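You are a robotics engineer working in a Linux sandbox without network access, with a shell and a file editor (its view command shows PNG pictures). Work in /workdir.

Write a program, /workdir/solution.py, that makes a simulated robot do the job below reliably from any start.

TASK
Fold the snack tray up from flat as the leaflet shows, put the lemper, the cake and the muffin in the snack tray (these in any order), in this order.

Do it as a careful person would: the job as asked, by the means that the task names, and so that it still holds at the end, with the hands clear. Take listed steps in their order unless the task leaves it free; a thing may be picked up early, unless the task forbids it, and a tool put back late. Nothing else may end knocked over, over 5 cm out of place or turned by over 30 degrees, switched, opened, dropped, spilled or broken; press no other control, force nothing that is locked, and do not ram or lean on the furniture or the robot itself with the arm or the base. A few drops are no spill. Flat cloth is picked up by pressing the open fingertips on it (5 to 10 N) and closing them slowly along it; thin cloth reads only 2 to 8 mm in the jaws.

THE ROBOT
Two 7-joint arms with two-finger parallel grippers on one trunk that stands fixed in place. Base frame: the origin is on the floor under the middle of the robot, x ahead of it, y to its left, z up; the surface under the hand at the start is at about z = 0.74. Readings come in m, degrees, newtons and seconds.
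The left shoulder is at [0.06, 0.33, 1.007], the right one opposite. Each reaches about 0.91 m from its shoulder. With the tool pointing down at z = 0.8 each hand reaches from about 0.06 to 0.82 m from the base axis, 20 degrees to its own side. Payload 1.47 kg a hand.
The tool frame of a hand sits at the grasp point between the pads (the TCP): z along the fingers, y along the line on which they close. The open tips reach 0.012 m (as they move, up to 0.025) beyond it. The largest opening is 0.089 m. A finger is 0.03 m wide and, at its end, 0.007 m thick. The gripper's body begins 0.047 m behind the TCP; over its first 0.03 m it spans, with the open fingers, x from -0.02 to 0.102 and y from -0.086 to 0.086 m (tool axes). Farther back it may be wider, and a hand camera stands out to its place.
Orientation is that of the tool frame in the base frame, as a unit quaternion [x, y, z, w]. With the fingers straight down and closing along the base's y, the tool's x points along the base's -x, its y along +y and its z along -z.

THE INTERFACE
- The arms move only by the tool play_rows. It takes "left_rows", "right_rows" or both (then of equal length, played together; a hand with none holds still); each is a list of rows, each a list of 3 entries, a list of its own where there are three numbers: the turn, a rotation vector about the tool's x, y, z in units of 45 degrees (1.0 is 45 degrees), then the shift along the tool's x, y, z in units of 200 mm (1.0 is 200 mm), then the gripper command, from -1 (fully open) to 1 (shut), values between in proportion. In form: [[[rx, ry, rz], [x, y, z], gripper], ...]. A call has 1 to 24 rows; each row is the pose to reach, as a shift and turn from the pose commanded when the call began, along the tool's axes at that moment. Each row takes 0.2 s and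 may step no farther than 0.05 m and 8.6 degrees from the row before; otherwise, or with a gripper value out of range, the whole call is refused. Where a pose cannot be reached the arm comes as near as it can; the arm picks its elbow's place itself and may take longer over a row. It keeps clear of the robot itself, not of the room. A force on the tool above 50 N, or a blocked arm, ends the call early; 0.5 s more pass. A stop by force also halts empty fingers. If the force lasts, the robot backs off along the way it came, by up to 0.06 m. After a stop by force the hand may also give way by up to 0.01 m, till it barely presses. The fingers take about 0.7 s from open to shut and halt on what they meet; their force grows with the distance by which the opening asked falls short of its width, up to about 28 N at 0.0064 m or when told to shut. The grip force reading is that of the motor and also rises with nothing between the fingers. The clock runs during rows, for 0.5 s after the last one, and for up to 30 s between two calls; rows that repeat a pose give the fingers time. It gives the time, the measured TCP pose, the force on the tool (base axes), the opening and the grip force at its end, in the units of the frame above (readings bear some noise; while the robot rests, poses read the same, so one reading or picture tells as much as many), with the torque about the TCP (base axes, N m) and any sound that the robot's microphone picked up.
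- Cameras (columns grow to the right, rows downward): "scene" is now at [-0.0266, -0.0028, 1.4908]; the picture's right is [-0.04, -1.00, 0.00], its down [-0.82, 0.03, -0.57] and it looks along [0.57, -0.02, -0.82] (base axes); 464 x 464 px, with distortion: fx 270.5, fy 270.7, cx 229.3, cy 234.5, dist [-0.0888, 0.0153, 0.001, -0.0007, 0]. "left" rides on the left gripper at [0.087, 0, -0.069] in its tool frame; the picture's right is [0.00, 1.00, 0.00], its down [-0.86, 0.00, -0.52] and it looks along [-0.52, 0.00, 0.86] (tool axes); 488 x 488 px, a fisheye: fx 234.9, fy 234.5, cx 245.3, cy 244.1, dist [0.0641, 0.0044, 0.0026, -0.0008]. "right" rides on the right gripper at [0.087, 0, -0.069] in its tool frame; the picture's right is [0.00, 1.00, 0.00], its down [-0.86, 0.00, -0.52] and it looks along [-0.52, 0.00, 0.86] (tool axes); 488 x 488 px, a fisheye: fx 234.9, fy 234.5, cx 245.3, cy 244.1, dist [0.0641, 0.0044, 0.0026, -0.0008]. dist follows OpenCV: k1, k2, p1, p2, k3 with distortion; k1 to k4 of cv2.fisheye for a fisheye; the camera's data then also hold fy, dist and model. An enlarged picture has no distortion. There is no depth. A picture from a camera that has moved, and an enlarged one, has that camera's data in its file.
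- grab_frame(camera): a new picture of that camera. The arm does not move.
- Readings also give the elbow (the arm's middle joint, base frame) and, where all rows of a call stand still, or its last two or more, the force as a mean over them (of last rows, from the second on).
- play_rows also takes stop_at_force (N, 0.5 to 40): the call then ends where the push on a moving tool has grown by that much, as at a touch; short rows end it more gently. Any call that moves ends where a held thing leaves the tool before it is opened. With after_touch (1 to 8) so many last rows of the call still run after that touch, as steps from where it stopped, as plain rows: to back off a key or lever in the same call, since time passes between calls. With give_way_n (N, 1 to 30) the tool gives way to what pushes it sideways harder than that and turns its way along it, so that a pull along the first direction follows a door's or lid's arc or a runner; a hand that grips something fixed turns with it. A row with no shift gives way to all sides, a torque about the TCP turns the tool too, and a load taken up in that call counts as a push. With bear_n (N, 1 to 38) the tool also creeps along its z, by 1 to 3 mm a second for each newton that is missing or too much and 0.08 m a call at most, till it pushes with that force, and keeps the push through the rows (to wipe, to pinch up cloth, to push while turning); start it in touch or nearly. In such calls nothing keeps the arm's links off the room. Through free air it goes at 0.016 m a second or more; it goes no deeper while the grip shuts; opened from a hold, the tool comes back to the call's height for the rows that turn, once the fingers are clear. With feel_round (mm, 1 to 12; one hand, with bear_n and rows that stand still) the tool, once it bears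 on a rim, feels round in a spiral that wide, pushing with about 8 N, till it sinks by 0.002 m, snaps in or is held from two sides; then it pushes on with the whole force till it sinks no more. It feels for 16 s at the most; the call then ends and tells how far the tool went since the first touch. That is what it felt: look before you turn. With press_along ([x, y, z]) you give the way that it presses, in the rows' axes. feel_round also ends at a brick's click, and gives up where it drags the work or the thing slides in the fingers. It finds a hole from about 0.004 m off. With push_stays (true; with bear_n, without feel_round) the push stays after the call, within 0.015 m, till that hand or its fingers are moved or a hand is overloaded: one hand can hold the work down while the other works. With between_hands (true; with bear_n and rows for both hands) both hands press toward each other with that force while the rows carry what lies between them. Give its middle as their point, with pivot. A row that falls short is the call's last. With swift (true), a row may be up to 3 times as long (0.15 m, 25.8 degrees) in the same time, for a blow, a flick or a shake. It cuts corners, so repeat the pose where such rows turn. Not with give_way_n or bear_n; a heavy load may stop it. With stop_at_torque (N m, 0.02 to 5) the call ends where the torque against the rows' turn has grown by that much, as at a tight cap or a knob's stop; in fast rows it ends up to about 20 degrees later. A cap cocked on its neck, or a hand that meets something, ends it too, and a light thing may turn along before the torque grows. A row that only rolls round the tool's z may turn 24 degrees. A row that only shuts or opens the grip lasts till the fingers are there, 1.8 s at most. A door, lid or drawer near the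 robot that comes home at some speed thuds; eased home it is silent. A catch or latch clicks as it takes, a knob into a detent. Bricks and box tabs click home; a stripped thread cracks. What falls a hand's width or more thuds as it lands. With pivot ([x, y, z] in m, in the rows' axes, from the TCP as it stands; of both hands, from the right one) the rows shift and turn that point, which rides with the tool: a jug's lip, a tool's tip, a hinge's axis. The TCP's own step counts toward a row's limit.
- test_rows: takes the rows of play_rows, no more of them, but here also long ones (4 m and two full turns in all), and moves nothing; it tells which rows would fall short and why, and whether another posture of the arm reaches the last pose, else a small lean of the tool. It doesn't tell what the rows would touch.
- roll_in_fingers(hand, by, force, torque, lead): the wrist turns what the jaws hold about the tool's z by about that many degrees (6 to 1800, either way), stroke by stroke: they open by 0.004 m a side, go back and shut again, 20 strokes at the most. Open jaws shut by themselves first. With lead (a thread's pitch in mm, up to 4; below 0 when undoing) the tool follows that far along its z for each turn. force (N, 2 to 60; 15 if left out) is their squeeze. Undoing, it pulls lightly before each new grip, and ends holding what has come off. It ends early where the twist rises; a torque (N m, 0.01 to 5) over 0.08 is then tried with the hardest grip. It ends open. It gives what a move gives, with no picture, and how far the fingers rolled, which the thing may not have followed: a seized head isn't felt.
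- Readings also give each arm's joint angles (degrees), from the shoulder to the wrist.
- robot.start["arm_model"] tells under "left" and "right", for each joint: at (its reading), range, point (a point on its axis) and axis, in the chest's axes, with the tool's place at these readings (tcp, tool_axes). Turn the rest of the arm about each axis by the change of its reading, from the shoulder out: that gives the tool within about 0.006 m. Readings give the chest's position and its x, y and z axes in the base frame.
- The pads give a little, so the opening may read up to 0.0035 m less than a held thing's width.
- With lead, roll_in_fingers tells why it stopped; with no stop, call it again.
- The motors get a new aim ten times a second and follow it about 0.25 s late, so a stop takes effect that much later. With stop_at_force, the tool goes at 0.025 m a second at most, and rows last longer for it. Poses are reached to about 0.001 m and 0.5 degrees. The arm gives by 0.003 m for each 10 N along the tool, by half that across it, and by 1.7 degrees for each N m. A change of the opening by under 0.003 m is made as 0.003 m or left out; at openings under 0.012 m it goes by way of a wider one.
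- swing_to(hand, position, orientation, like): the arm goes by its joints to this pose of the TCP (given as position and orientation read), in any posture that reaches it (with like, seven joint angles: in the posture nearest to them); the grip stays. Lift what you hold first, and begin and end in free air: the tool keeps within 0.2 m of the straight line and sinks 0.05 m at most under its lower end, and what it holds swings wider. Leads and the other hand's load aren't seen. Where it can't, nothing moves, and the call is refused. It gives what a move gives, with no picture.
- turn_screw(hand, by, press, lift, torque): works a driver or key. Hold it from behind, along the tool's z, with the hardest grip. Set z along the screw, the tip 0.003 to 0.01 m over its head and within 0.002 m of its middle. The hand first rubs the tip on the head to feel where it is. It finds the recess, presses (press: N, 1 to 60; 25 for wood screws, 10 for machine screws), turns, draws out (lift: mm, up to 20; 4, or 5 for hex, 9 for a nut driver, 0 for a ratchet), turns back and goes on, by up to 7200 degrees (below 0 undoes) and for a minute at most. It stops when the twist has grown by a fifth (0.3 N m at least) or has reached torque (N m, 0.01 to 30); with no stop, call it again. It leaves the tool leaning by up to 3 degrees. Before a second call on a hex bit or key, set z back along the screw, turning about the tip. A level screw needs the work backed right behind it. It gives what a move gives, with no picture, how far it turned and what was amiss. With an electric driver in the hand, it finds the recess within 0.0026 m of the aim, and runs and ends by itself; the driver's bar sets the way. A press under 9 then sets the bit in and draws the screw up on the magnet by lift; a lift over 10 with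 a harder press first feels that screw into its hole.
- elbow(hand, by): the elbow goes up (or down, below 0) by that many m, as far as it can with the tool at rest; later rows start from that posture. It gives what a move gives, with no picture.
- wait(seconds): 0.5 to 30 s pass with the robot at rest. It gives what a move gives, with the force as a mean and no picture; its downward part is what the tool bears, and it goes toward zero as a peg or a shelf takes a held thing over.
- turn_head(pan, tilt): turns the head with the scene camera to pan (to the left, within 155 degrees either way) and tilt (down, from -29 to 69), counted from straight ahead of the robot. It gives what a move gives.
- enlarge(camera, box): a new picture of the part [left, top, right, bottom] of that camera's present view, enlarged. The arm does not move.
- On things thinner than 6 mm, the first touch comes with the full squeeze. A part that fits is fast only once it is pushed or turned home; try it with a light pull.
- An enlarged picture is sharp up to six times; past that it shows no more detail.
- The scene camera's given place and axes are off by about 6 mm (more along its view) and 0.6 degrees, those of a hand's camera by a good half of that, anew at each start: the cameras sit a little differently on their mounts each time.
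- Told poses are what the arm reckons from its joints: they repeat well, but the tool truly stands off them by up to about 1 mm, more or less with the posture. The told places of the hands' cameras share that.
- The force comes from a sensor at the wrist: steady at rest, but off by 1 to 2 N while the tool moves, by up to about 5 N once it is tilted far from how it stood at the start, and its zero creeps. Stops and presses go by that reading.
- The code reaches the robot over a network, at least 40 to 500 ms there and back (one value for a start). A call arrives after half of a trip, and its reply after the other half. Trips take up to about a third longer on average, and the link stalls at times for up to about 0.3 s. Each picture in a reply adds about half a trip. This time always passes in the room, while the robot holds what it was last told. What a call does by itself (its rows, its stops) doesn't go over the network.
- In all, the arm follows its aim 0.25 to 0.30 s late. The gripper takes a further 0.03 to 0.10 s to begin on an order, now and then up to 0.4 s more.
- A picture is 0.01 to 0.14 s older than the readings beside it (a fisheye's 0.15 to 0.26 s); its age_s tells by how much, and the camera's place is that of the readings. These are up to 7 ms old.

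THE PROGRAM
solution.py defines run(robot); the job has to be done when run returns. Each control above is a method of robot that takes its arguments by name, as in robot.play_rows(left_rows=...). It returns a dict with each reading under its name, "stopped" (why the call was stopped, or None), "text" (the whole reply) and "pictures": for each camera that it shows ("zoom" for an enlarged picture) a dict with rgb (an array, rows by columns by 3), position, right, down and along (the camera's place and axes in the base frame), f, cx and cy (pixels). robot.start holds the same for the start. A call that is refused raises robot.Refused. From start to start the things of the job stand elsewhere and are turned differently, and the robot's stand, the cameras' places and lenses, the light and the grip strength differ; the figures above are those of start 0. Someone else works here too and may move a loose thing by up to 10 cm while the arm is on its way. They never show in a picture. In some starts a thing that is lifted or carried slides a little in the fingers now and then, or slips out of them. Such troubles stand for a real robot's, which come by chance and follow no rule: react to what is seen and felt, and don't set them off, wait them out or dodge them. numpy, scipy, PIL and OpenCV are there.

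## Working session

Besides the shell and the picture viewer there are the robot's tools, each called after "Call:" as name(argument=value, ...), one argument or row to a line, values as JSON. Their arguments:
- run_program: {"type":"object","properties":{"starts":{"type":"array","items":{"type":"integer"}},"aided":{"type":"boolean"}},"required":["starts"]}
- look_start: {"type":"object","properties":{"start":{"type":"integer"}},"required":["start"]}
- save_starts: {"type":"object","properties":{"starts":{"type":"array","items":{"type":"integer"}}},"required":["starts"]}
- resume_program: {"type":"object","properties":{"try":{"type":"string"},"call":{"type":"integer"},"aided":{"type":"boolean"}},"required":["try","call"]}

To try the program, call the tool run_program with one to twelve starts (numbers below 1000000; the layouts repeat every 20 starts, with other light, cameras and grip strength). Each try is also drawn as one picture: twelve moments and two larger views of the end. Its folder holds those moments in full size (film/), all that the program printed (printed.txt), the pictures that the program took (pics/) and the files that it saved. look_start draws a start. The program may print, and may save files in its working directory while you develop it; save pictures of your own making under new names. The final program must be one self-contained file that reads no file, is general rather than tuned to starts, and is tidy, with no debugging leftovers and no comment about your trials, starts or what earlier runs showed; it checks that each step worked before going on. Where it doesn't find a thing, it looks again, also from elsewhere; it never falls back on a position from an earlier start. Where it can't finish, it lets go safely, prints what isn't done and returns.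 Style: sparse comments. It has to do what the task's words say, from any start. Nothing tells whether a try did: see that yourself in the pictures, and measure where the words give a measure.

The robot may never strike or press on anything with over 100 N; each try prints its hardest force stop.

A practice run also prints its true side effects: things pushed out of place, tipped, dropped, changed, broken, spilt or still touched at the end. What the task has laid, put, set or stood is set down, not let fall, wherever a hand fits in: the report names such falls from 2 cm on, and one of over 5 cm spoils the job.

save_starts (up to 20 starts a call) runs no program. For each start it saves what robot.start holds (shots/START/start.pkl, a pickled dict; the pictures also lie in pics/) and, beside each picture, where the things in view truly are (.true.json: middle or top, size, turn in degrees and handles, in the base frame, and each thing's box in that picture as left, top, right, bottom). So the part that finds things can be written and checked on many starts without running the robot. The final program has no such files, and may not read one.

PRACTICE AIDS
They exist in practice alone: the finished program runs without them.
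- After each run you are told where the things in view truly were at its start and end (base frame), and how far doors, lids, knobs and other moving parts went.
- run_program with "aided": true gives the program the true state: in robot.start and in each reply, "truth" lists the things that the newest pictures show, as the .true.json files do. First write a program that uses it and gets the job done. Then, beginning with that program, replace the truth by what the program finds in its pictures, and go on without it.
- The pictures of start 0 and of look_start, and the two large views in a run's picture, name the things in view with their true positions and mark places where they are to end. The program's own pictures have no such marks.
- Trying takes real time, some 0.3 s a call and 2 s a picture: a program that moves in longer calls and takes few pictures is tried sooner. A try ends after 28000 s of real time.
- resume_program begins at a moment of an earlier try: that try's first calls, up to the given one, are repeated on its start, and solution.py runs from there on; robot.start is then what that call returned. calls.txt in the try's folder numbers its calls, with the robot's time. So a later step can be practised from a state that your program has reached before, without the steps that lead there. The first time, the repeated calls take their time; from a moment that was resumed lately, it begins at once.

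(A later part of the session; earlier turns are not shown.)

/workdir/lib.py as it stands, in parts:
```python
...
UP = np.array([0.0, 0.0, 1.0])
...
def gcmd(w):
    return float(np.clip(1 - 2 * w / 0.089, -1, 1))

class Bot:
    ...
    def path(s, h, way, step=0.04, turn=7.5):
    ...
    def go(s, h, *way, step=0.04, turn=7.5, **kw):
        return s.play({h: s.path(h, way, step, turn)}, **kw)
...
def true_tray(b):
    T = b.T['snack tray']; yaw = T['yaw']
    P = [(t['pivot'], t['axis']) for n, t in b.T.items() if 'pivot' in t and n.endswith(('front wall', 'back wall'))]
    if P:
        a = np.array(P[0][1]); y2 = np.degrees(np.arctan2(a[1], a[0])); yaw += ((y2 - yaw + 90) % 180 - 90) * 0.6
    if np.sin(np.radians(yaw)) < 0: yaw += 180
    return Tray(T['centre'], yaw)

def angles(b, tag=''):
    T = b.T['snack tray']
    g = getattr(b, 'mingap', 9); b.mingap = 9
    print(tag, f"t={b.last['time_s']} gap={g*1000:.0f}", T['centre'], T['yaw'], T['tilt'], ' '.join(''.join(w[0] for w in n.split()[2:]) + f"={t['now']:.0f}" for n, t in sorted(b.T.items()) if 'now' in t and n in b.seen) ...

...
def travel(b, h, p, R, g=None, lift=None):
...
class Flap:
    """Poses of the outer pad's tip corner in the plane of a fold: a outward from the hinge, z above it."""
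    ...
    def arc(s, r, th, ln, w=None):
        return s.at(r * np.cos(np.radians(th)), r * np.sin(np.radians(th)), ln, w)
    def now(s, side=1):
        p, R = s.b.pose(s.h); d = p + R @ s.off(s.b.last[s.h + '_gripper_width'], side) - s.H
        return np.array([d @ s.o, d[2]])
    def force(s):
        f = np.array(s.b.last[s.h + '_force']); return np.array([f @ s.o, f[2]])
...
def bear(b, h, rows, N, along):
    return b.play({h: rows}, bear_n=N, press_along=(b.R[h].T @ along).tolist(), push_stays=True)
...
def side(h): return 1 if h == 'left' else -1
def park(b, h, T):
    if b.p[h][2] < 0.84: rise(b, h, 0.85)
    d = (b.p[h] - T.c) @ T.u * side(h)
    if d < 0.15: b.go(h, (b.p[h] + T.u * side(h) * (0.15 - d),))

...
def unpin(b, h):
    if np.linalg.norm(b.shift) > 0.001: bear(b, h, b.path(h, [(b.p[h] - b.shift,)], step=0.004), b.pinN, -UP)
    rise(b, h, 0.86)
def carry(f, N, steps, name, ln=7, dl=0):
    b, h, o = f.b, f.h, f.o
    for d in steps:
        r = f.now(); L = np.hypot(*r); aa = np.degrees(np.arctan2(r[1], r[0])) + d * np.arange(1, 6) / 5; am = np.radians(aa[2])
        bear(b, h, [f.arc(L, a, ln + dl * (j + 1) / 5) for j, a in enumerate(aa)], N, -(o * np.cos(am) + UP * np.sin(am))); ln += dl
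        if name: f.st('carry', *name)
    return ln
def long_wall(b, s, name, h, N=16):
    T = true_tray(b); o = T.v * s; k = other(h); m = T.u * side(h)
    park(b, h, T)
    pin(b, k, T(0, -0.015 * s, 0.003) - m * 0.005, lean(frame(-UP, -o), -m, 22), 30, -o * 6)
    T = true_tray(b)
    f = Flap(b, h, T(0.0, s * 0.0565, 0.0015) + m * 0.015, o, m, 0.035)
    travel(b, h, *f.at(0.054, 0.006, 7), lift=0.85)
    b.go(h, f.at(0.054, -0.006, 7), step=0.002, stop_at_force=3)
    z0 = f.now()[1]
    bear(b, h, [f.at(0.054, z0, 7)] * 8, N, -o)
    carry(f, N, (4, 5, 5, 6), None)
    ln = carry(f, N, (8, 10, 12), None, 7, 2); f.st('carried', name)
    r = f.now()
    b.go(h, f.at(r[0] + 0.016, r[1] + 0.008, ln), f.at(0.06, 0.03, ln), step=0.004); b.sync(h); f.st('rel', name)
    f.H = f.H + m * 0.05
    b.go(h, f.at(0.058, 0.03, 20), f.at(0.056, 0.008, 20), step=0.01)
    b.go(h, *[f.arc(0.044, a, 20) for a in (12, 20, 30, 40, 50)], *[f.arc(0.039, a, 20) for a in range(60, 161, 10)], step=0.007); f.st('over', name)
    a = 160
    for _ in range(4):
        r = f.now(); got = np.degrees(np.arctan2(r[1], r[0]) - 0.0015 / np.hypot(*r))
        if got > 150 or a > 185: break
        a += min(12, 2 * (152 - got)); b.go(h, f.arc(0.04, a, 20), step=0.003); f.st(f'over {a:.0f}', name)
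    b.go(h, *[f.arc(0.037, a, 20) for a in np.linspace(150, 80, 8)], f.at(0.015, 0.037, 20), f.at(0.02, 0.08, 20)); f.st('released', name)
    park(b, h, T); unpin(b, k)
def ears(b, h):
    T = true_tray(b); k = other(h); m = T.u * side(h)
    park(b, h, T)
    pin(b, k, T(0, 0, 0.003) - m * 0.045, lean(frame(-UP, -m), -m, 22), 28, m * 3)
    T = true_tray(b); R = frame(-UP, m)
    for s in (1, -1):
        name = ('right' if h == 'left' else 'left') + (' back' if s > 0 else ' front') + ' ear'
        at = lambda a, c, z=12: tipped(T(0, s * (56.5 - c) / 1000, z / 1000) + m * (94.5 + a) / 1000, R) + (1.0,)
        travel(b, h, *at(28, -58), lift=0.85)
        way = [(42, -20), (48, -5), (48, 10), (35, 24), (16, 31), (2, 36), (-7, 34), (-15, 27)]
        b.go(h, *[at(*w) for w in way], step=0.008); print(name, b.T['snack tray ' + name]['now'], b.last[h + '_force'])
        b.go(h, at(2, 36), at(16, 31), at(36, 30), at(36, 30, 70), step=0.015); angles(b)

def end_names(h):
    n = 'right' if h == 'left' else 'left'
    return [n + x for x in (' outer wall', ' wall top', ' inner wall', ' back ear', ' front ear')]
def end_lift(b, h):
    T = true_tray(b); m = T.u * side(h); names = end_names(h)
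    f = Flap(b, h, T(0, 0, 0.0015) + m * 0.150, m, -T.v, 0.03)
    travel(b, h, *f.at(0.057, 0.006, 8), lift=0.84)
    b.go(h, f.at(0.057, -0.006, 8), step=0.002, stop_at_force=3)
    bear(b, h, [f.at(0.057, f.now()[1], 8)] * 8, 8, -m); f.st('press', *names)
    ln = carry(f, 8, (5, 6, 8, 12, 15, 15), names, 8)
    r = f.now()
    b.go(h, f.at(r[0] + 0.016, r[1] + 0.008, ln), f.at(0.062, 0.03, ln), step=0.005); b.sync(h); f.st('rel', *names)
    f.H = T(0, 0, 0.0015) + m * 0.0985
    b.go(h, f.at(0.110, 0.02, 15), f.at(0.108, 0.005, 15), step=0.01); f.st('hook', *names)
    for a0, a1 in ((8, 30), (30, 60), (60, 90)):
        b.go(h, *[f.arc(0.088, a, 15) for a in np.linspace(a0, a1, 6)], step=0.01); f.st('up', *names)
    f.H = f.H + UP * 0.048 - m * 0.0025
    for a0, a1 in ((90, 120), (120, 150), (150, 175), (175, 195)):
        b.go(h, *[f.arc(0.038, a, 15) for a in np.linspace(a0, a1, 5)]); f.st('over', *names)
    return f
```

Call:
resume_program(
  try="022_start18",
  call=97,
  aided=true,
)

```text
start 18: the program ran to its end; ended at 256 s after 22 calls; force stops 0; side effects: st box is still touched; picture: runs/023_start18/film.png
truly, at the start (base frame, m): snack tray middle [0.427, 0.116, 0.741], turned 94.0 degrees; lemper middle [0.517, -0.145, 0.766], turned -60.0 degrees; snack tray inside top [0.423, 0.115, 0.743], turned 94.0 degrees; cake middle [0.558, -0.211, 0.765], turned -145.0 degrees; muffin middle [0.599, -0.276, 0.767], turned -148.0 degrees; snack tray front wall middle [0.507, 0.121, 0.741], turned to -0.0 degrees (shut 90.0, open 0.0); snack tray back wall middle [0.347, 0.11, 0.741], turned to -0.0 degrees (shut 90.0, open 0.0); snack tray right outer wall middle [0.418, 0.238, 0.741], turned to 0.0 degrees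 (shut 90.0, open 0.0); snack tray right front ear middle [0.498, 0.24, 0.741], turned to 0.0 degrees (shut 90.0, open 0.0); snack tray right wall top middle [0.416, 0.265, 0.741], turned to -0.0 degrees (shut 90.0, open 0.0); snack tray right back ear middle [0.339, 0.229, 0.741], turned to -0.0 degrees (shut 90.0, open 0.0); snack tray left outer wall middle [0.436, -0.007, 0.741], turned to 0.0 degrees (shut 90.0, open 0.0); snack tray left front ear middle [0.514, 0.002, 0.741], turned to -0.0 degrees (shut 90.0, open 0.0); snack tray right inner wall middle [0.414, 0.292, 0.741], turned to -0.0 degrees (shut 90.0, open 0.0); snack tray left back ear middle [0.356, -0.009, 0.741], turned to 0.0 degrees (shut 90.0, open 0.0); snack tray left wall top middle [0.438, -0.034, 0.741], turned to -0.0 degrees (shut 90.0, open 0.0)
truly, at the end (base frame, m): snack tray middle [0.431, 0.119, 0.741], turned 95.0 degrees; lemper middle [0.517, -0.145, 0.766], turned -60.0 degrees; snack tray inside top [0.427, 0.119, 0.743], turned 95.0 degrees; cake middle [0.558, -0.211, 0.765], turned -145.0 degrees; muffin middle [0.599, -0.276, 0.767], turned -148.0 degrees; snack tray left inner wall middle [0.44, 0.004, 0.802], turned to 72.5 degrees (shut 90.0, open 0.0); snack tray right front ear middle [0.461, 0.224, 0.768], turned to 73.8 degrees (shut 90.0, open 0.0); snack tray right back ear middle [0.385, 0.218, 0.768], turned to 73.7 degrees (shut 90.0, open 0.0); snack tray left wall top middle [0.441, -0.011, 0.782], turned to 9.6 degrees (shut 90.0, open 0.0); snack tray right outer wall middle [0.422, 0.241, 0.742], turned to 0.0 degrees (shut 90.0, open 0.0); snack tray front wall middle [0.492, 0.124, 0.765], turned to 78.5 degrees (shut 90.0, open 0.0); snack tray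 back wall middle [0.37, 0.114, 0.765], turned to 78.6 degrees (shut 90.0, open 0.0); snack tray left front ear middle [0.476, 0.022, 0.769], turned to 77.6 degrees (shut 90.0, open 0.0); snack tray left back ear middle [0.402, 0.016, 0.769], turned to 77.6 degrees (shut 90.0, open 0.0); snack tray left outer wall middle [0.44, 0.006, 0.76], turned to 50.8 degrees (shut 90.0, open 0.0); snack tray right wall top middle [0.419, 0.269, 0.742], turned to -0.0 degrees (shut 90.0, open 0.0)
truly, parts that move: snack tray front wall turns from 90 (shut) to 0 (open) degrees: -0 at the start, -0 to 154.6 on the way, 78.5 at the end; snack tray back wall turns from 90 (shut) to 0 (open) degrees: -0 at the start, -0 to 159.7 on the way, 78.6 at the end; snack tray right outer wall turns from 90 (shut) to 0 (open) degrees: 0 at the start, 0 to 0 on the way, 0 at the end; snack tray right front ear turns from 90 (shut) to 0 (open) degrees: 0 at the start, -55.6 to 146.3 on the way, 73.8 at the end; snack tray right wall top turns from 90 (shut) to 0 (open) degrees: -0 at the start, -0 to -0 on the way, -0 at the end; snack tray right back ear turns from 90 (shut) to 0 (open) degrees: -0 at the start, -74.1 to 146.9 on the way, 73.7 at the end; snack tray left outer wall turns from 90 (shut) to 0 (open) degrees: 0 at the start, 0 to 90.4 on the way, 50.8 at the end; snack tray left front ear turns from 90 (shut) to 0 (open) degrees: -0 at the start, -55.6 to 143.2 on the way, 77.6 at the end
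.3 0.6] w=0.0301 [53.6, 12.3, 37.9, 77.7, 77.1] [0.431, 0.119, 0.741] 94.0 0 H [-0.2, -0.8, 26.9] 
over tip=[ 8.4 73.8] F=[0.8 2. ] w=0.0301 [52.4, 17.1, 59.5, 77.2, 77.1] [0.431, 0.119, 0.741] 94.0 0 H [0.2, -1.1, 26.5] 
over tip=[-4.5 66.6] F=[1.1 1.1] w=0.0301 [57.9, 17.1, 75.6, 79.1, 76.7] [0.431, 0.119, 0.741] 94.0 0 H [-0.1, -0.9, 27.0] 
over tip=[-16.8  62.8] F=[0.8 1.4] w=0.0301 [67.6, 17.0, 80.1, 82.6, 76.7] [0.431, 0.119, 0.741] 94.0 0 H [0.1, -0.9, 26.4] 
over tip=[-22.9  54.8] F=[0.5 1.7] w=0.0301 [72.5, 16.6, 92.6, 84.2, 76.7] [0.431, 0.119, 0.741] 94.0 0 H [0.1, -0.9, 26.7] 
over tip=[-26.1  44.9] F=[0.2 3.7] w=0.0304 [83.3, 15.0, 97.4, 87.5, 76.7] [0.431, 0.119, 0.741] 94.0 0 H [0.1, -0.9, 26.6] 
rel tip=[ 49.8 110.4] F=[-0.7 -0.4] w=0.0301 [39.2, 6.0, 49.9, 75.4, 76.7] [0.431, 0.119, 0.741] 94.0 0 H [0.1, -0.9, 27.0] 
roll [24.6 64.6] tip=[63.1 54.3] F=[ 0.5 -0.1] w=0.0399 [54.4, 7.8, 61.5, 77.4, 76.3] [0.431, 0.119, 0.741] 94.0 0 H [0.6, -1.2, 26.1] 
roll [ 0.3 66.4] tip=[38.9 58.3] F=[0.5 0. ] w=0.0395 [72.7, 8.8, 66.0, 84.1, 76.2] [0.431, 0.119, 0.741] 94.0 0 H [0.1, -0.9, 26.7] 
roll [-14.3  61.1] tip=[25.2 55.5] F=[0.7 1. ] w=0.0399 [82.5, 10.5, 74.3, 87.2, 76.2] [0.431, 0.119, 0.741] 94.0 0 H [0.0, -0.9, 27.1] 
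roll [-20.7  51.2] tip=[19.1 48.3] F=[0.5 1.5] w=0.0399 [88.0, 13.5, 91.0, 88.9, 76.2] [0.431, 0.119, 0.741] 94.0 0 H [0.2, -1.1, 26.7] 
roll [-25.5  42.7] tip=[14.4 42.5] F=[-0.1  2.2] w=0.0399 [90.4, 15.3, 104.1, 90.7, 76.2] [0.431, 0.119, 0.741] 94.0 0 H [0.2, -1.1, 26.5] 
roll [-25.8  33.7] tip=[14.  33.5] F=[-0.5  2.3] w=0.0399 [89.1, 15.1, 117.5, 89.2, 76.2] [0.431, 0.119, 0.741] 94.0 0 H [0.2, -0.8, 26.8] 
pinch [-24.3  31.3] tip=[ 3.3 31.2] F=[-1.7  5. ] w=0.0276 [89.8, 16.0, 121.2, 89.5, 76.5] [0.431, 0.119, 0.741] 94.0 0 H [0.1, -0.8, 26.5] 
[]
pinch [-22.6  30.9] tip=[ 1.5 30.7] F=[-2.6  9.2] w=0.0241 [89.9, 18.3, 122.2, 89.5, 76.8] [0.431, 0.119, 0.741] 95.0 0 H [-0.6, -0.9, 28.8] 
[]
pinch [-20.6  30.7] tip=[ 1.4 30.6] F=[-5.  11.9] w=0.022 [89.9, 22.4, 122.1, 89.5, 77.3] [0.431, 0.119, 0.741] 95.0 0 H [-0.7, -1.0, 29.1] 
[]
pinch [-19.2  30.2] tip=[ 1.1 30.2] F=[ 3.9 16. ] w=0.0203 [90.1, 24.0, 123.2, 89.6, 77.9] [0.431, 0.119, 0.741] 95.0 0 H [-0.3, -0.8, 28.7] 
[]
open tip=[ 1.8 25. ] F=[-10.   -0.9] w=0.0234 [90.2, 23.4, 124.5, 89.6, 78.4] [0.431, 0.119, 0.741] 95.0 0 H [-0.8, -0.9, 29.3] 
out tip=[ 8.2 80.8] F=[-0.2 -0.5] w=0.022 [50.8, 9.6, 72.5, 77.6, 78.6] [0.431, 0.119, 0.741] 95.0 0 H [-0.8, -0.7, 29.1]
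```

```bash
cd /workdir && d=$(ls -d runs/* | tail -1); cut -c1-130 $d/printed.txt | head -12; grep -n grab $d/calls.txt; ls $d/pics
```

```text
up tip=[22.3 83.5] F=[1.3 0.6] w=0.0301 [53.6, 12.3, 37.9, 77.7, 77.1] [0.431, 0.119, 0.741] 94.0 0 H [-0.2, -0.8, 26.9] 
over tip=[ 8.4 73.8] F=[0.8 2. ] w=0.0301 [52.4, 17.1, 59.5, 77.2, 77.1] [0.431, 0.119, 0.741] 94.0 0 H [0.2, -1.1, 26.5] 
over tip=[-4.5 66.6] F=[1.1 1.1] w=0.0301 [57.9, 17.1, 75.6, 79.1, 76.7] [0.431, 0.119, 0.741] 94.0 0 H [-0.1, -0.9, 27.0] 
over tip=[-16.8  62.8] F=[0.8 1.4] w=0.0301 [67.6, 17.0, 80.1, 82.6, 76.7] [0.431, 0.119, 0.741] 94.0 0 H [0.1, -0.9, 26.4] 
over tip=[-22.9  54.8] F=[0.5 1.7] w=0.0301 [72.5, 16.6, 92.6, 84.2, 76.7] [0.431, 0.119, 0.741] 94.0 0 H [0.1, -0.9, 26.7] 
over tip=[-26.1  44.9] F=[0.2 3.7] w=0.0304 [83.3, 15.0, 97.4, 87.5, 76.7] [0.431, 0.119, 0.741] 94.0 0 H [0.1, -0.9, 26.6] 
rel tip=[ 49.8 110.4] F=[-0.7 -0.4] w=0.0301 [39.2, 6.0, 49.9, 75.4, 76.7] [0.431, 0.119, 0.741] 94.0 0 H [0.1, -0.9, 27.0] 
roll [24.6 64.6] tip=[63.1 54.3] F=[ 0.5 -0.1] w=0.0399 [54.4, 7.8, 61.5, 77.4, 76.3] [0.431, 0.119, 0.741] 94.0 0 H [0.6, -1.2, 2
roll [ 0.3 66.4] tip=[38.9 58.3] F=[0.5 0. ] w=0.0395 [72.7, 8.8, 66.0, 84.1, 76.2] [0.431, 0.119, 0.741] 94.0 0 H [0.1, -0.9, 26.
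roll [-14.3  61.1] tip=[25.2 55.5] F=[0.7 1. ] w=0.0399 [82.5, 10.5, 74.3, 87.2, 76.2] [0.431, 0.119, 0.741] 94.0 0 H [0.0, -0.9, 
roll [-20.7  51.2] tip=[19.1 48.3] F=[0.5 1.5] w=0.0399 [88.0, 13.5, 91.0, 88.9, 76.2] [0.431, 0.119, 0.741] 94.0 0 H [0.2, -1.1, 
roll [-25.5  42.7] tip=[14.4 42.5] F=[-0.1  2.2] w=0.0399 [90.4, 15.3, 104.1, 90.7, 76.2] [0.431, 0.119, 0.741] 94.0 0 H [0.2, -1.
86:86 198.3 s grab_frame
112:112 246.3 s grab_frame
119:119 255.7 s grab_frame
142_right.json
142_right.png
150_right.json
150_right.png
```

```bash
cd /workdir && cat >> lib.py <<'E'

def st2(f, tag, names, side=1):
    b = f.b; print(tag, f"tip={np.round(f.now(side)*1000,1)} F={np.round(f.force(),1)} w={b.last[f.h+'_gripper_width']}", [b.T['snack tray ' + n]['now'] for n in names], b.T['snack tray']['centre'][:2], b.last['stopped'] or '', *[l for l in b.last['text'].split('\n') if 'hear' in l or 'sound' in l or 'click' in l])
E
cat > e.py <<'E'
def run(robot):
    b = Bot(robot); h='right'; b.g[h]=gcmd(0.03)
    T = true_tray(b); m = T.u * side(h); names = end_names(h)[:4]+['back wall']
    f = Flap(b, h, T(0, 0, 0.0015) + m * 0.0985, m, -T.v, 0.03)
    P=lambda a,z,ln,w=0.04: f.at(a/1000,z/1000,ln,w)
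    b.go(h, *[f.arc(0.088, a, 15) for a in np.linspace(8, 92, 10)], step=0.015); st2(f,'up',names)
    b.go(h, P(45,80,20), P(75,60,30), P(75,36,30), step=0.015); st2(f,'rel',names)
    b.go(h, P(53,35,30), step=0.006); st2(f,'in',names)
    for aa in ((40,50,60),(70,80,90)):
        b.go(h, *[f.arc(0.063,a,30,0.04) for a in aa], step=0.008); st2(f,'arc',names)
    for a,z,ln in ((-10,62,27),(-20,57,23),(-26,48,18),(-27,41,15)):
        b.go(h, P(a,z,ln), step=0.004); st2(f,'over',names)
    b.go(h, P(-20,60,15), P(20,70,15), P(45,70,15), P(45,110,15), step=0.012); st2(f,'rel',names)
    w=0.04
    at=lambda a,z,ln,w=w: f.at(a/1000,z/1000,ln,w,-1)
    b.go(h, at(62,110,20), at(62,56,20), step=0.02)
    for a,z,ln in ((25,66,20),(0,66,16),(-14,60,10),(-21,50,5),(-25,40,0),(-24,30,0)):
        b.go(h, at(a,z,ln), step=0.005); st2(f,'roll',names,-1)
    robot.grab_frame(camera=h)
    for a,z,w in ((-21,25,0.026),(-15,22,0.018),(-10,21,0.012),(-8,21,0.0)):
        b.go(h, at(a,z,0,w),at(a,z,0,w),at(a,z,0,w), step=0.003); st2(f,'pinch',names,-1)
    b.go(h, at(-14,22,0,0.022),at(-14,22,0,0.022),at(-14,22,0,0.022)); st2(f,'open',names,-1)
    b.go(h, at(-14,80,0,0.022),step=0.01); st2(f,'out',names,-1)
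    robot.grab_frame(camera=h)
E
cat lib.py e.py > solution.py
```

```text
(no output)
```

Call:
resume_program(
  try="022_start18",
  call=97,
  aided=true,
)

```text
start 18: the program ran to its end; ended at 261 s after 25 calls; force stops 0; side effects: st box is still touched; st box left inner is still touched; picture: runs/024_start18/film.png
truly, at the start (base frame, m): snack tray middle [0.427, 0.116, 0.741], turned 94.0 degrees; lemper middle [0.517, -0.145, 0.766], turned -60.0 degrees; snack tray inside top [0.423, 0.115, 0.743], turned 94.0 degrees; cake middle [0.558, -0.211, 0.765], turned -145.0 degrees; muffin middle [0.599, -0.276, 0.767], turned -148.0 degrees; snack tray front wall middle [0.507, 0.121, 0.741], turned to -0.0 degrees (shut 90.0, open 0.0); snack tray back wall middle [0.347, 0.11, 0.741], turned to -0.0 degrees (shut 90.0, open 0.0); snack tray right outer wall middle [0.418, 0.238, 0.741], turned to 0.0 degrees (shut 90.0, open 0.0); snack tray right front ear middle [0.498, 0.24, 0.741], turned to 0.0 degrees (shut 90.0, open 0.0); snack tray right wall top middle [0.416, 0.265, 0.741], turned to -0.0 degrees (shut 90.0, open 0.0); snack tray right back ear middle [0.339, 0.229, 0.741], turned to -0.0 degrees (shut 90.0, open 0.0); snack tray left outer wall middle [0.436, -0.007, 0.741], turned to 0.0 degrees (shut 90.0, open 0.0); snack tray left front ear middle [0.514, 0.002, 0.741], turned to -0.0 degrees (shut 90.0, open 0.0); snack tray right inner wall middle [0.414, 0.292, 0.741], turned to -0.0 degrees (shut 90.0, open 0.0); snack tray left back ear middle [0.356, -0.009, 0.741], turned to 0.0 degrees (shut 90.0, open 0.0); snack tray left wall top middle [0.438, -0.034, 0.741], turned to -0.0 degrees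 (shut 90.0, open 0.0)
truly, at the end (base frame, m): snack tray middle [0.431, 0.119, 0.741], turned 95.0 degrees; lemper middle [0.517, -0.145, 0.766], turned -60.0 degrees; snack tray inside top [0.427, 0.119, 0.743], turned 95.0 degrees; cake middle [0.558, -0.211, 0.765], turned -145.0 degrees; muffin middle [0.599, -0.276, 0.767], turned -148.0 degrees; snack tray left inner wall middle [0.44, 0.012, 0.813], turned to 25.9 degrees (shut 90.0, open 0.0); snack tray right front ear middle [0.466, 0.224, 0.771], turned to 73.8 degrees (shut 90.0, open 0.0); snack tray right back ear middle [0.38, 0.217, 0.771], turned to 73.7 degrees (shut 90.0, open 0.0); snack tray right outer wall middle [0.422, 0.241, 0.742], turned to 0.0 degrees (shut 90.0, open 0.0); snack tray left outer wall middle [0.44, 0.011, 0.764], turned to 65.9 degrees (shut 90.0, open 0.0); snack tray left back ear middle [0.397, 0.017, 0.772], turned to 79.6 degrees (shut 90.0, open 0.0); snack tray front wall middle [0.496, 0.124, 0.764], turned to 69.1 degrees (shut 90.0, open 0.0); snack tray left front ear middle [0.481, 0.023, 0.771], turned to 78.9 degrees (shut 90.0, open 0.0); snack tray back wall middle [0.366, 0.114, 0.764], turned to 68.5 degrees (shut 90.0, open 0.0); snack tray right wall top middle [0.419, 0.269, 0.742], turned to -0.0 degrees (shut 90.0, open 0.0); snack tray right inner wall middle [0.417, 0.295, 0.742], turned to -0.0 degrees (shut 90.0, open 0.0)
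truly, parts that move: snack tray front wall turns from 90 (shut) to 0 (open) degrees: -0 at the start, -0 to 81 on the way, 69.1 at the end; snack tray back wall turns from 90 (shut) to 0 (open) degrees: -0 at the start, -0 to 78.5 on the way, 68.5 at the end; snack tray right outer wall turns from 90 (shut) to 0 (open) degrees: 0 at the start, 0 to 0 on the way, 0 at the end; snack tray right front ear turns from 90 (shut) to 0 (open) degrees: 0 at the start, 0 to 73.8 on the way, 73.8 at the end; snack tray right wall top turns from 90 (shut) to 0 (open) degrees: -0 at the start, -0 to -0 on the way, -0 at the end; snack tray right back ear turns from 90 (shut) to 0 (open) degrees: -0 at the start, -0 to 73.7 on the way, 73.7 at the end; snack tray left outer wall turns from 90 (shut) to 0 (open) degrees: 0 at the start, 0 to 104.3 on the way, 65.9 at the end; snack tray left front ear turns from 90 (shut) to 0 (open) degrees: -0 at the start, -0 to 144.4 on the way, 78.9 at the end
up tip=[-2.2 88.4] F=[0.6 0.6] w=0.0301 [69.5, 12.4, 37.5, 83.2, 76.7] [0.431, 0.119] 
rel tip=[74.8 36.4] F=[-0.5 -0.1] w=0.0399 [33.2, 4.6, 21.3, 75.4, 76.7] [0.431, 0.119] 
in tip=[52.3 35.7] F=[-0.5  0. ] w=0.0399 [33.2, 4.6, 21.3, 75.4, 76.7] [0.431, 0.119] 
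arc tip=[31.5 55.4] F=[ 0.5 -0.1] w=0.0403 [56.5, 5.1, 21.3, 78.3, 76.3] [0.431, 0.119] 
arc tip=[ 0.5 64. ] F=[0.9 0.4] w=0.0403 [85.2, 6.2, 22.0, 88.1, 76.3] [0.431, 0.119] 
over tip=[-8.8 63. ] F=[2.1 1.1] w=0.0403 [92.1, 9.5, 25.6, 97.6, 76.2] [0.431, 0.119] 
over tip=[-17.5  59.6] F=[4.  4.7] w=0.0409 [97.2, 19.6, 36.3, 123.7, 75.1] [0.431, 0.119] 
over tip=[-26.   53.1] F=[2.4 7.3] w=0.0403 [102.3, 44.6, 35.2, 143.0, 71.9] [0.431, 0.119] 
over tip=[-26.4  45.6] F=[1.7 4.8] w=0.0413 [104.3, 51.8, 33.9, 144.3, 69.0] [0.431, 0.119] 
rel tip=[ 45.1 111.5] F=[-0.5 -0.4] w=0.0399 [55.4, 23.7, 21.5, 79.6, 67.8] [0.431, 0.119] 
roll tip=[24.7 66.6] F=[-0.2 -0.2] w=0.0399 [62.9, 23.8, 21.5, 79.6, 67.8] [0.431, 0.119] 
roll tip=[-0.  66.8] F=[0.4 0.3] w=0.0399 [81.7, 26.8, 22.2, 85.8, 67.8] [0.431, 0.119] 
roll tip=[-13.4  61.1] F=[0.6 1.2] w=0.0399 [90.5, 34.9, 29.3, 95.4, 67.9] [0.431, 0.119] 
roll tip=[-22.2  53.3] F=[0.4 4.3] w=0.0403 [96.2, 45.5, 38.8, 109.4, 69.2] [0.431, 0.119] 
roll tip=[-31.   47.5] F=[-3.1  7.8] w=0.042 [93.6, 44.2, 48.9, 103.8, 68.5] [0.431, 0.119] 
roll tip=[-30.2  36.2] F=[-2.7  7.1] w=0.0437 [80.6, 48.3, 51.4, 85.3, 67.7] [0.431, 0.119] 
pinch tip=[-24.4  32.5] F=[ 2.3 10.9] w=0.0304 [91.6, 43.3, 39.7, 99.6, 68.1] [0.431, 0.119] 
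pinch tip=[-24.3  32. ] F=[ 0.9 14.2] w=0.0304 [91.4, 46.0, 39.3, 99.9, 68.2] [0.431, 0.119] 
pinch tip=[-23.4  31.9] F=[-0.1 15. ] w=0.0304 [89.9, 48.8, 40.7, 97.8, 68.2] [0.431, 0.119] 
pinch tip=[-25.3  31.5] F=[ 3.2 17.1] w=0.0304 [93.0, 47.0, 41.1, 103.4, 68.7] [0.431, 0.119] 
   STOPPED stopped in row 3 (right hand): the held thing left the tool; the commanded pose is now the measured one
open tip=[-22.7  33.7] F=[0.5 3.4] w=0.0304 [91.5, 38.3, 32.4, 98.0, 68.5] [0.431, 0.119] stopped in row 3 (right hand): the held thing left the tool; the commanded pose is now the measured one
out tip=[-18.4  78.8] F=[ 0.4 -0.2] w=0.0304 [65.9, 25.2, 25.9, 79.6, 68.5] [0.431, 0.119]
```

```bash
cd /workdir && cat > e.py <<'E'
def run(robot):
    b = Bot(robot); h='right'; b.g[h]=gcmd(0.03)
    T = true_tray(b); m = T.u * side(h); names = end_names(h)[:4]+['back wall']
    f = Flap(b, h, T(0, 0, 0.0015) + m * 0.0985, m, -T.v, 0.03)
    P=lambda a,z,ln,w=0.03: f.at(a/1000,z/1000,ln,w)
    b.go(h, *[f.arc(0.088, a, 15) for a in np.linspace(8, 90, 10)], *[P(-2.5+38*np.cos(a),48+38*np.sin(a),15) for a in np.radians(np.linspace(100,165,6))], step=0.015); st2(f,'over',names)
    b.go(h, P(-25,78,15), P(0,90,15), P(60,85,15), P(60,105,20), step=0.02); st2(f,'rel',names)
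    w=0.02
    at=lambda a,z,ln,w=w: f.at(a/1000,z/1000,ln,w,-1)
    b.go(h, at(80,100,30), at(75,45,30), step=0.02)
    for a,z,ln in ((52,47,30),(30,61,30),(8,62,27),(-7,57,24),(-12,50,20),(-13,43,20),(-13,36,15),(-13,30,10),(-12,24,5)):
        b.go(h, at(a,z,ln), step=0.005); st2(f,'roll',names,-1)
    robot.grab_frame(camera=h)
    for a,z,w in ((-11,22,0.014),(-8,21,0.0)):
        b.go(h, at(a,z,0,w),at(a,z,0,w),at(a,z,0,w), step=0.003); st2(f,'pinch',names,-1)
    b.go(h, (None,None,gcmd(0.022))); st2(f,'open',names,-1)
    b.go(h, (b.p[h]+UP*0.06,),step=0.01); st2(f,'out',names,-1)
    robot.grab_frame(camera=h)
E
cat lib.py e.py > solution.py
```

```text
(no output)
```

Call:
resume_program(
  try="022_start18",
  call=97,
  aided=true,
)

```text
start 18: the program ran to its end; ended at 247 s after 18 calls; force stops 0; side effects: st box is still touched; picture: runs/025_start18/film.png
truly, at the start (base frame, m): snack tray middle [0.427, 0.116, 0.741], turned 94.0 degrees; lemper middle [0.517, -0.145, 0.766], turned -60.0 degrees; snack tray inside top [0.423, 0.115, 0.743], turned 94.0 degrees; cake middle [0.558, -0.211, 0.765], turned -145.0 degrees; muffin middle [0.599, -0.276, 0.767], turned -148.0 degrees; snack tray front wall middle [0.507, 0.121, 0.741], turned to -0.0 degrees (shut 90.0, open 0.0); snack tray back wall middle [0.347, 0.11, 0.741], turned to -0.0 degrees (shut 90.0, open 0.0); snack tray right outer wall middle [0.418, 0.238, 0.741], turned to 0.0 degrees (shut 90.0, open 0.0); snack tray right front ear middle [0.498, 0.24, 0.741], turned to 0.0 degrees (shut 90.0, open 0.0); snack tray right wall top middle [0.416, 0.265, 0.741], turned to -0.0 degrees (shut 90.0, open 0.0); snack tray right back ear middle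 [0.339, 0.229, 0.741], turned to -0.0 degrees (shut 90.0, open 0.0); snack tray left outer wall middle [0.436, -0.007, 0.741], turned to 0.0 degrees (shut 90.0, open 0.0); snack tray left front ear middle [0.514, 0.002, 0.741], turned to -0.0 degrees (shut 90.0, open 0.0); snack tray right inner wall middle [0.414, 0.292, 0.741], turned to -0.0 degrees (shut 90.0, open 0.0); snack tray left back ear middle [0.356, -0.009, 0.741], turned to 0.0 degrees (shut 90.0, open 0.0); snack tray left wall top middle [0.438, -0.034, 0.741], turned to -0.0 degrees (shut 90.0, open 0.0)
truly, at the end (base frame, m): snack tray middle [0.431, 0.119, 0.741], turned 95.0 degrees; lemper middle [0.517, -0.145, 0.766], turned -60.0 degrees; snack tray inside top [0.427, 0.119, 0.743], turned 95.0 degrees; cake middle [0.558, -0.211, 0.765], turned -145.0 degrees; muffin middle [0.599, -0.276, 0.767], turned -148.0 degrees; snack tray left inner wall middle [0.44, 0.003, 0.802], turned to 69.3 degrees (shut 90.0, open 0.0); snack tray right front ear middle [0.461, 0.224, 0.769], turned to 73.8 degrees (shut 90.0, open 0.0); snack tray right back ear middle [0.385, 0.218, 0.769], turned to 73.7 degrees (shut 90.0, open 0.0); snack tray right outer wall middle [0.422, 0.241, 0.742], turned to 0.0 degrees (shut 90.0, open 0.0); snack tray left wall top middle [0.441, -0.011, 0.782], turned to 12.4 degrees (shut 90.0, open 0.0); snack tray front wall middle [0.492, 0.124, 0.765], turned to 78.0 degrees (shut 90.0, open 0.0); snack tray back wall middle [0.37, 0.114, 0.765], turned to 78.0 degrees (shut 90.0, open 0.0); snack tray left back ear middle [0.401, 0.016, 0.769], turned to 76.9 degrees (shut 90.0, open 0.0); snack tray left front ear middle [0.477, 0.022, 0.769], turned to 76.9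 degrees (shut 90.0, open 0.0); snack tray left outer wall middle [0.44, 0.006, 0.76], turned to 50.2 degrees (shut 90.0, open 0.0); snack tray right wall top middle [0.419, 0.269, 0.742], turned to -0.0 degrees (shut 90.0, open 0.0)
truly, parts that move: snack tray front wall turns from 90 (shut) to 0 (open) degrees: -0 at the start, -0 to 81 on the way, 78 at the end; snack tray back wall turns from 90 (shut) to 0 (open) degrees: -0 at the start, -0 to 78.5 on the way, 78 at the end; snack tray right outer wall turns from 90 (shut) to 0 (open) degrees: 0 at the start, 0 to 0 on the way, 0 at the end; snack tray right front ear turns from 90 (shut) to 0 (open) degrees: 0 at the start, 0 to 73.8 on the way, 73.8 at the end; snack tray right wall top turns from 90 (shut) to 0 (open) degrees: -0 at the start, -0 to -0 on the way, -0 at the end; snack tray right back ear turns from 90 (shut) to 0 (open) degrees: -0 at the start, -0 to 73.7 on the way, 73.7 at the end; snack tray left outer wall turns from 90 (shut) to 0 (open) degrees: 0 at the start, 0 to 91 on the way, 50.2 at the end; snack tray left front ear turns from 90 (shut) to 0 (open) degrees: -0 at the start, -0 to 92.2 on the way, 76.9 at the end
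over tip=[-39.3  58.5] F=[0.1 1.6] w=0.0301 [84.7, 16.6, 76.9, 87.9, 76.7] [0.431, 0.119] 
rel tip=[ 59.9 105.8] F=[-0.4 -0.4] w=0.0301 [40.3, 5.1, 36.8, 75.4, 76.7] [0.431, 0.119] 
roll tip=[51.7 47.9] F=[-0.3  0.3] w=0.0199 [42.7, 5.1, 36.8, 75.4, 76.7] [0.431, 0.119] 
roll tip=[29.6 61.8] F=[0.  0.3] w=0.0199 [59.7, 5.6, 39.1, 79.6, 76.2] [0.431, 0.119] 
roll tip=[ 7.9 63. ] F=[0.5 2.1] w=0.0199 [74.8, 8.9, 50.5, 84.8, 76.2] [0.431, 0.119] 
roll tip=[-7.4 59.4] F=[0.2 3.5] w=0.0199 [86.7, 12.2, 61.9, 88.5, 76.2] [0.431, 0.119] 
roll tip=[-13.4  54.5] F=[0.2 6.3] w=0.0203 [90.9, 16.8, 76.6, 91.9, 76.2] [0.431, 0.119] 
roll tip=[-14.8  47.4] F=[-0.3  5.6] w=0.0203 [91.0, 19.9, 103.4, 92.1, 76.2] [0.431, 0.119] 
roll tip=[-15.6  41.2] F=[-2.2  5.3] w=0.0203 [89.6, 18.1, 118.2, 89.5, 76.2] [0.431, 0.119] 
roll tip=[-17.6  38. ] F=[-2.7 10.3] w=0.0206 [89.7, 18.9, 119.5, 89.5, 76.3] [0.431, 0.119] 
roll tip=[-19.1  35.4] F=[-4.5 12.8] w=0.0213 [89.7, 21.7, 119.0, 89.4, 76.5] [0.431, 0.119] 
pinch tip=[-18.1  33.4] F=[-0.4 16.9] w=0.0196 [89.6, 28.3, 117.3, 89.4, 77.1] [0.431, 0.119] 
pinch tip=[-17.6  32.8] F=[ 6.8 21.5] w=0.0189 [89.7, 28.6, 118.9, 89.5, 77.5] [0.431, 0.119] 
open tip=[-20.6  34.9] F=[-2.2  1.9] w=0.0224 [89.0, 20.5, 118.2, 89.3, 78.0] [0.431, 0.119] 
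out tip=[-19.   81.3] F=[-0.3 -0.5] w=0.0217 [50.2, 12.4, 69.3, 76.9, 78.0] [0.431, 0.119]
```

```bash
cd /workdir && python3 - <<'E'
s=open('lib.py').read()
a=s.index("    b.go(h, *[f.arc(0.044, a, 20) for a in (12, 20, 30, 40, 50)]"); z=s.index("    park(b, h, T); unpin(b, k)")
s=s[:a]+'''    print('gap', b.mingap); b.mingap = 9
    b.go(h, *[f.arc(0.044, a, 20) for a in (12, 20, 30, 40, 50)], *[f.arc(0.040, a, 20) for a in range(60, 121, 10)], f.arc(0.041, 130, 16), f.arc(0.042, 140, 12), f.arc(0.042, 147, 8), step=0.007); st2(f, 'over', [name])
    for N in (14, 20, 26, 26):
        r = f.now(); fo = f.force()[0]
        bear(b, h, b.path(h, [(b.p[h] + o * (fo - 3) / 1200 - o * 0.002,)]) * 5, N, -UP); st2(f, f'bear {N}', [name])
        if f.now()[1] < 0.005: break
    b.go(h, *[f.arc(0.038, a, 10) for a in np.linspace(150, 80, 8)], f.at(0.015, 0.037, 15), f.at(0.02, 0.08, 15)); st2(f, 'released', [name])
'''+s[z:]
s=s.replace("travel(b, h, *at(28, -58), lift=0.85)","travel(b, h, *at(22, -62), lift=0.85)").replace("way = [(42, -20),","way = [(30, -42), (42, -20),")
s=s.replace("ln = carry(f, 8, (5, 6, 8, 12, 15, 15), names, 8)","ln = carry(f, 8, (5, 6, 8, 12, 12, 10), None, 8); st2(f, 'carried', names)")
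a=s.index("    for a0, a1 in ((8, 30), (30, 60), (60, 90)):")
z=s.index("    return f\n",a)
s=s[:a]+s[z:]
open('lib.py','w').write(s)
E
cat > e.py <<'E'
def run(robot):
    b = Bot(robot)
    long_wall(b, 1, 'back wall', 'right'); angles(b)
    long_wall(b, -1, 'front wall', 'left'); angles(b)
    ears(b, 'left'); park(b, 'left', true_tray(b)); unpin(b, 'right')
    ears(b, 'right'); robot.grab_frame(camera='right')
    f = end_lift(b, 'right'); angles(b)
E
cat lib.py e.py > solution.py
```

```text
(no output)
```

Call:
run_program(
  starts=[18],
  aided=true,
)

```text
start 18: the program ran to its end; ended at 224 s after 97 calls; force stops 2, the hardest at 50 N; side effects: st box is still touched; picture: runs/026_start18/film.png
truly, at the start (base frame, m): snack tray middle [0.427, 0.116, 0.741], turned 94.0 degrees; lemper middle [0.517, -0.145, 0.766], turned -60.0 degrees; snack tray inside top [0.423, 0.115, 0.743], turned 94.0 degrees; cake middle [0.558, -0.211, 0.765], turned -145.0 degrees; muffin middle [0.599, -0.276, 0.767], turned -148.0 degrees; snack tray front wall middle [0.507, 0.121, 0.741], turned to -0.0 degrees (shut 90.0, open 0.0); snack tray back wall middle [0.347, 0.11, 0.741], turned to -0.0 degrees (shut 90.0, open 0.0); snack tray right outer wall middle [0.418, 0.238, 0.741], turned to 0.0 degrees (shut 90.0, open 0.0); snack tray right front ear middle [0.498, 0.24, 0.741], turned to 0.0 degrees (shut 90.0, open 0.0); snack tray right wall top middle [0.416, 0.265, 0.741], turned to -0.0 degrees (shut 90.0, open 0.0); snack tray right back ear middle [0.339, 0.229, 0.741], turned to -0.0 degrees (shut 90.0, open 0.0); snack tray left outer wall middle [0.436, -0.007, 0.741], turned to 0.0 degrees (shut 90.0, open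 0.0); snack tray left front ear middle [0.514, 0.002, 0.741], turned to -0.0 degrees (shut 90.0, open 0.0); snack tray right inner wall middle [0.414, 0.292, 0.741], turned to -0.0 degrees (shut 90.0, open 0.0); snack tray left back ear middle [0.356, -0.009, 0.741], turned to 0.0 degrees (shut 90.0, open 0.0); snack tray left wall top middle [0.438, -0.034, 0.741], turned to -0.0 degrees (shut 90.0, open 0.0)
truly, at the end (base frame, m): snack tray middle [0.425, 0.152, 0.741], turned 81.0 degrees; lemper middle [0.517, -0.145, 0.766], turned -60.0 degrees; snack tray inside top [0.421, 0.153, 0.743], turned 81.0 degrees; cake middle [0.558, -0.211, 0.765], turned -145.0 degrees; muffin middle [0.599, -0.276, 0.767], turned -148.0 degrees; snack tray front wall middle [0.481, 0.144, 0.766], turned to 87.9 degrees (shut 90.0, open 0.0); snack tray left inner wall middle [0.398, -0.023, 0.742], turned to 0.0 degrees (shut 90.0, open 0.0); snack tray left wall top middle [0.402, 0.004, 0.742], turned to -0.0 degrees (shut 90.0, open 0.0); snack tray right front ear middle [0.473, 0.246, 0.765], turned to 77.3 degrees (shut 90.0, open 0.0); snack tray back wall middle [0.345, 0.164, 0.742], turned to 0.1 degrees (shut 90.0, open 0.0); snack tray right outer wall middle [0.443, 0.273, 0.742], turned to 0.0 degrees (shut 90.0, open 0.0); snack tray left outer wall middle [0.406, 0.031, 0.742], turned to 0.0 degrees (shut 90.0, open 0.0); snack tray left front ear middle [0.462, 0.026, 0.764], turned to 4.4 degrees (shut 90.0, open 0.0); snack tray right wall top middle [0.447, 0.3, 0.742], turned to 0.2 degrees (shut 90.0, open 0.0); snack tray left back ear middle [0.328, 0.046, 0.742], turned to 0.0 degrees (shut 90.0, open 0.0); snack tray right back ear middle [0.364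, 0.282, 0.742], turned to 0.0 degrees (shut 90.0, open 0.0)
truly, parts that move: snack tray front wall turns from 90 (shut) to 0 (open) degrees: -0 at the start, -0 to 159.4 on the way, 87.9 at the end; snack tray back wall turns from 90 (shut) to 0 (open) degrees: -0 at the start, -0 to 9 on the way, 0.1 at the end; snack tray right outer wall turns from 90 (shut) to 0 (open) degrees: 0 at the start, 0 to 0.4 on the way, 0 at the end; snack tray right front ear turns from 90 (shut) to 0 (open) degrees: 0 at the start, -73.2 to 152.3 on the way, 77.3 at the end; snack tray right wall top turns from 90 (shut) to 0 (open) degrees: -0 at the start, -0 to 0.2 on the way, 0.2 at the end; snack tray right back ear turns from 90 (shut) to 0 (open) degrees: -0 at the start, -0 to -0 on the way, 0 at the end; snack tray left outer wall turns from 90 (shut) to 0 (open) degrees: 0 at the start, 0 to 0.2 on the way, 0 at the end; snack tray left front ear turns from 90 (shut) to 0 (open) degrees: -0 at the start, -73.2 to 4.5 on the way, 4.4 at the end
[5.2, 2.2, 1.9] 
rel tip=[55.5 21.8] F=[-0.2 -0.2] w=0.0353 [-0.0] [0.435, 0.114, 0.741] 96.0 0 H [0.9, 0.1, 3.4] 
gap -0.010740109548723412
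over tip=[-35.1  23.5] F=[-0.3  0.1] w=0.0353 [0.0] [0.435, 0.114] 
bear 14 tip=[-39.9   1.7] F=[ 4.2 13.4] w=0.0364 [0.0] [0.435, 0.114] 
released tip=[21.8 70.9] F=[-0.3 -0.3] w=0.0353 [0.0] [0.435, 0.114] 
 t=63.8 gap=11 [0.444, 0.111, 0.741] 96.0 0 bw=0 fw=0 lbe=0 lfe=0 liw=-0 low=0 lwt=-0 rbe=0 rfe=0 row=0 rwt=0
carried tip=[27.4 38.5] F=[13.8 10.1] w=0.0374 [52.8] [0.446, 0.113, 0.741] 96.0 0 H [-7.9, -1.6, 31.1] 
rel tip=[47.  18.8] F=[0.  0.5] w=0.0347 [23.2] [0.446, 0.113, 0.741] 96.0 0 H [-7.5, -1.3, 30.7] 
gap 0.003993744481396493
over tip=[-29.4  28.3] F=[5.4 6.7] w=0.036 [137.4] [0.446, 0.113] 
bear 14 tip=[-28.9  24.3] F=[ 4.6 10.7] w=0.0364 [142.3] [0.446, 0.113] 
bear 20 tip=[-26.   17.1] F=[ 8.9 12.6] w=0.0374 [149.0] [0.446, 0.113] 
bear 26 tip=[-20.7   0.2] F=[12.3 10.1] w=0.0399 [159.4] [0.446, 0.113] 
released tip=[11.1 66.7] F=[0.5 0.5] w=0.0353 [73.9] [0.452, 0.112] 
 t=129.0 gap=11 [0.448, 0.111, 0.742] 93.0 0 bw=0 fw=77 lbe=0 lfe=-26 low=0 lwt=-0 rbe=0 rfe=-26 riw=-0 row=0 rwt=0
right back ear 0.0 [1.8, 1.8, 4.3]
 t=154.6 gap=52 [0.45, 0.112, 0.741] 93.0 0 bw=0 fw=78 lbe=0 lfe=-26 liw=-0 low=0 lwt=-0 rbe=0 riw=-0 row=-0 rwt=0
right front ear 152.3 [-5.5, 6.4, 13.7]
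 t=164.8 gap=52 [0.442, 0.11, 0.741] 99.0 0 bw=0 fw=77 lbe=0 lfe=-26 liw=-0 low=0 lwt=-0 rfe=78 riw=0 row=-0 rwt=0
left back ear 0.0 [0.0, -0.1, -0.3]
 t=190.5 gap=50 [0.445, 0.112, 0.741] 98.0 0 bw=0 fw=77 lbe=0 lfe=-26 liw=-0 low=0 lwt=-0 rbe=0 rfe=77 row=0 rwt=0
   STOPPED stopped in row 9 (right hand): the force on the tool passed its limit at 50 N (the readings are from after the stop); the commanded pose is now the measured one
left front ear 4.5 [-0.2, 0.2, -0.3]
 t=201.0 gap=50 [0.42, 0.12, 0.741] 81.0 0 bw=0 fw=88 lfe=4 liw=-0 low=0 lwt=-0 rbe=0 rfe=77 riw=-0 row=0 rwt=0
press tip=[32.9 -0. ] F=[-0.  -0.4] w=0.0301 [-0.0, 0.0, -0.0, 0.0, 4.5] [0.422, 0.136, 0.742] 82.0 0 H [0.0, 0.5, 1.3] 
carried tip=[-0.2  2. ] F=[3.7 8.9] w=0.0308 [-0.0, -0.0, 0.0, 0.0, 4.4] [0.426, 0.154] 
rel tip=[61.5 25.7] F=[-0.5 -0.4] w=0.0301 [0.0, -0.0, 0.0, 0.0, 4.4] [0.424, 0.152, 0.741] 81.0 0 H [0.0, 0.3, 1.5] 
hook tip=[108.4   5.5] F=[-0.4 -0.3] w=0.0301 [0.0, -0.0, 0.0, 0.0, 4.4] [0.425, 0.152, 0.741] 81.0 0 H [-0.2, 0.0, 1.4] 
 t=223.5 gap=113 [0.425, 0.152, 0.741] 81.0 0 bw=0 fw=88 lbe=0 lfe=4 liw=0 low=0 lwt=-0 rbe=0 rfe=77 row=0 rwt=0
```

```bash
cd /workdir && d=$(ls -d runs/* | tail -1); cut -c1-130 $d/printed.txt | head -20; tail -1 $d/calls.txt
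```

```text
   STOPPED stopped in row 5 (left hand): the force on the tool passed its limit at 50 N (the readings are from after the stop); th
carried tip=[-0.   2.1] F=[10.4 12.4] w=0.0357 [-0.0] [0.436, 0.116, 0.742] 96.0 0 H [5.2, 2.2, 1.9] 
rel tip=[55.5 21.8] F=[-0.2 -0.2] w=0.0353 [-0.0] [0.435, 0.114, 0.741] 96.0 0 H [0.9, 0.1, 3.4] 
gap -0.010740109548723412
over tip=[-35.1  23.5] F=[-0.3  0.1] w=0.0353 [0.0] [0.435, 0.114] 
bear 14 tip=[-39.9   1.7] F=[ 4.2 13.4] w=0.0364 [0.0] [0.435, 0.114] 
released tip=[21.8 70.9] F=[-0.3 -0.3] w=0.0353 [0.0] [0.435, 0.114] 
 t=63.8 gap=11 [0.444, 0.111, 0.741] 96.0 0 bw=0 fw=0 lbe=0 lfe=0 liw=-0 low=0 lwt=-0 rbe=0 rfe=0 row=0 rwt=0
carried tip=[27.4 38.5] F=[13.8 10.1] w=0.0374 [52.8] [0.446, 0.113, 0.741] 96.0 0 H [-7.9, -1.6, 31.1] 
rel tip=[47.  18.8] F=[0.  0.5] w=0.0347 [23.2] [0.446, 0.113, 0.741] 96.0 0 H [-7.5, -1.3, 30.7] 
gap 0.003993744481396493
over tip=[-29.4  28.3] F=[5.4 6.7] w=0.036 [137.4] [0.446, 0.113] 
bear 14 tip=[-28.9  24.3] F=[ 4.6 10.7] w=0.0364 [142.3] [0.446, 0.113] 
bear 20 tip=[-26.   17.1] F=[ 8.9 12.6] w=0.0374 [149.0] [0.446, 0.113] 
bear 26 tip=[-20.7   0.2] F=[12.3 10.1] w=0.0399 [159.4] [0.446, 0.113] 
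released tip=[11.1 66.7] F=[0.5 0.5] w=0.0353 [73.9] [0.452, 0.112] 
 t=129.0 gap=11 [0.448, 0.111, 0.742] 93.0 0 bw=0 fw=77 lbe=0 lfe=-26 low=0 lwt=-0 rbe=0 rfe=-26 riw=-0 row=0 rwt=0
right back ear 0.0 [1.8, 1.8, 4.3]
 t=154.6 gap=52 [0.45, 0.112, 0.741] 93.0 0 bw=0 fw=78 lbe=0 lfe=-26 liw=-0 low=0 lwt=-0 rbe=0 riw=-0 row=-0 rwt=0
right front ear 152.3 [-5.5, 6.4, 13.7]
97 223.5 s play_rows
```

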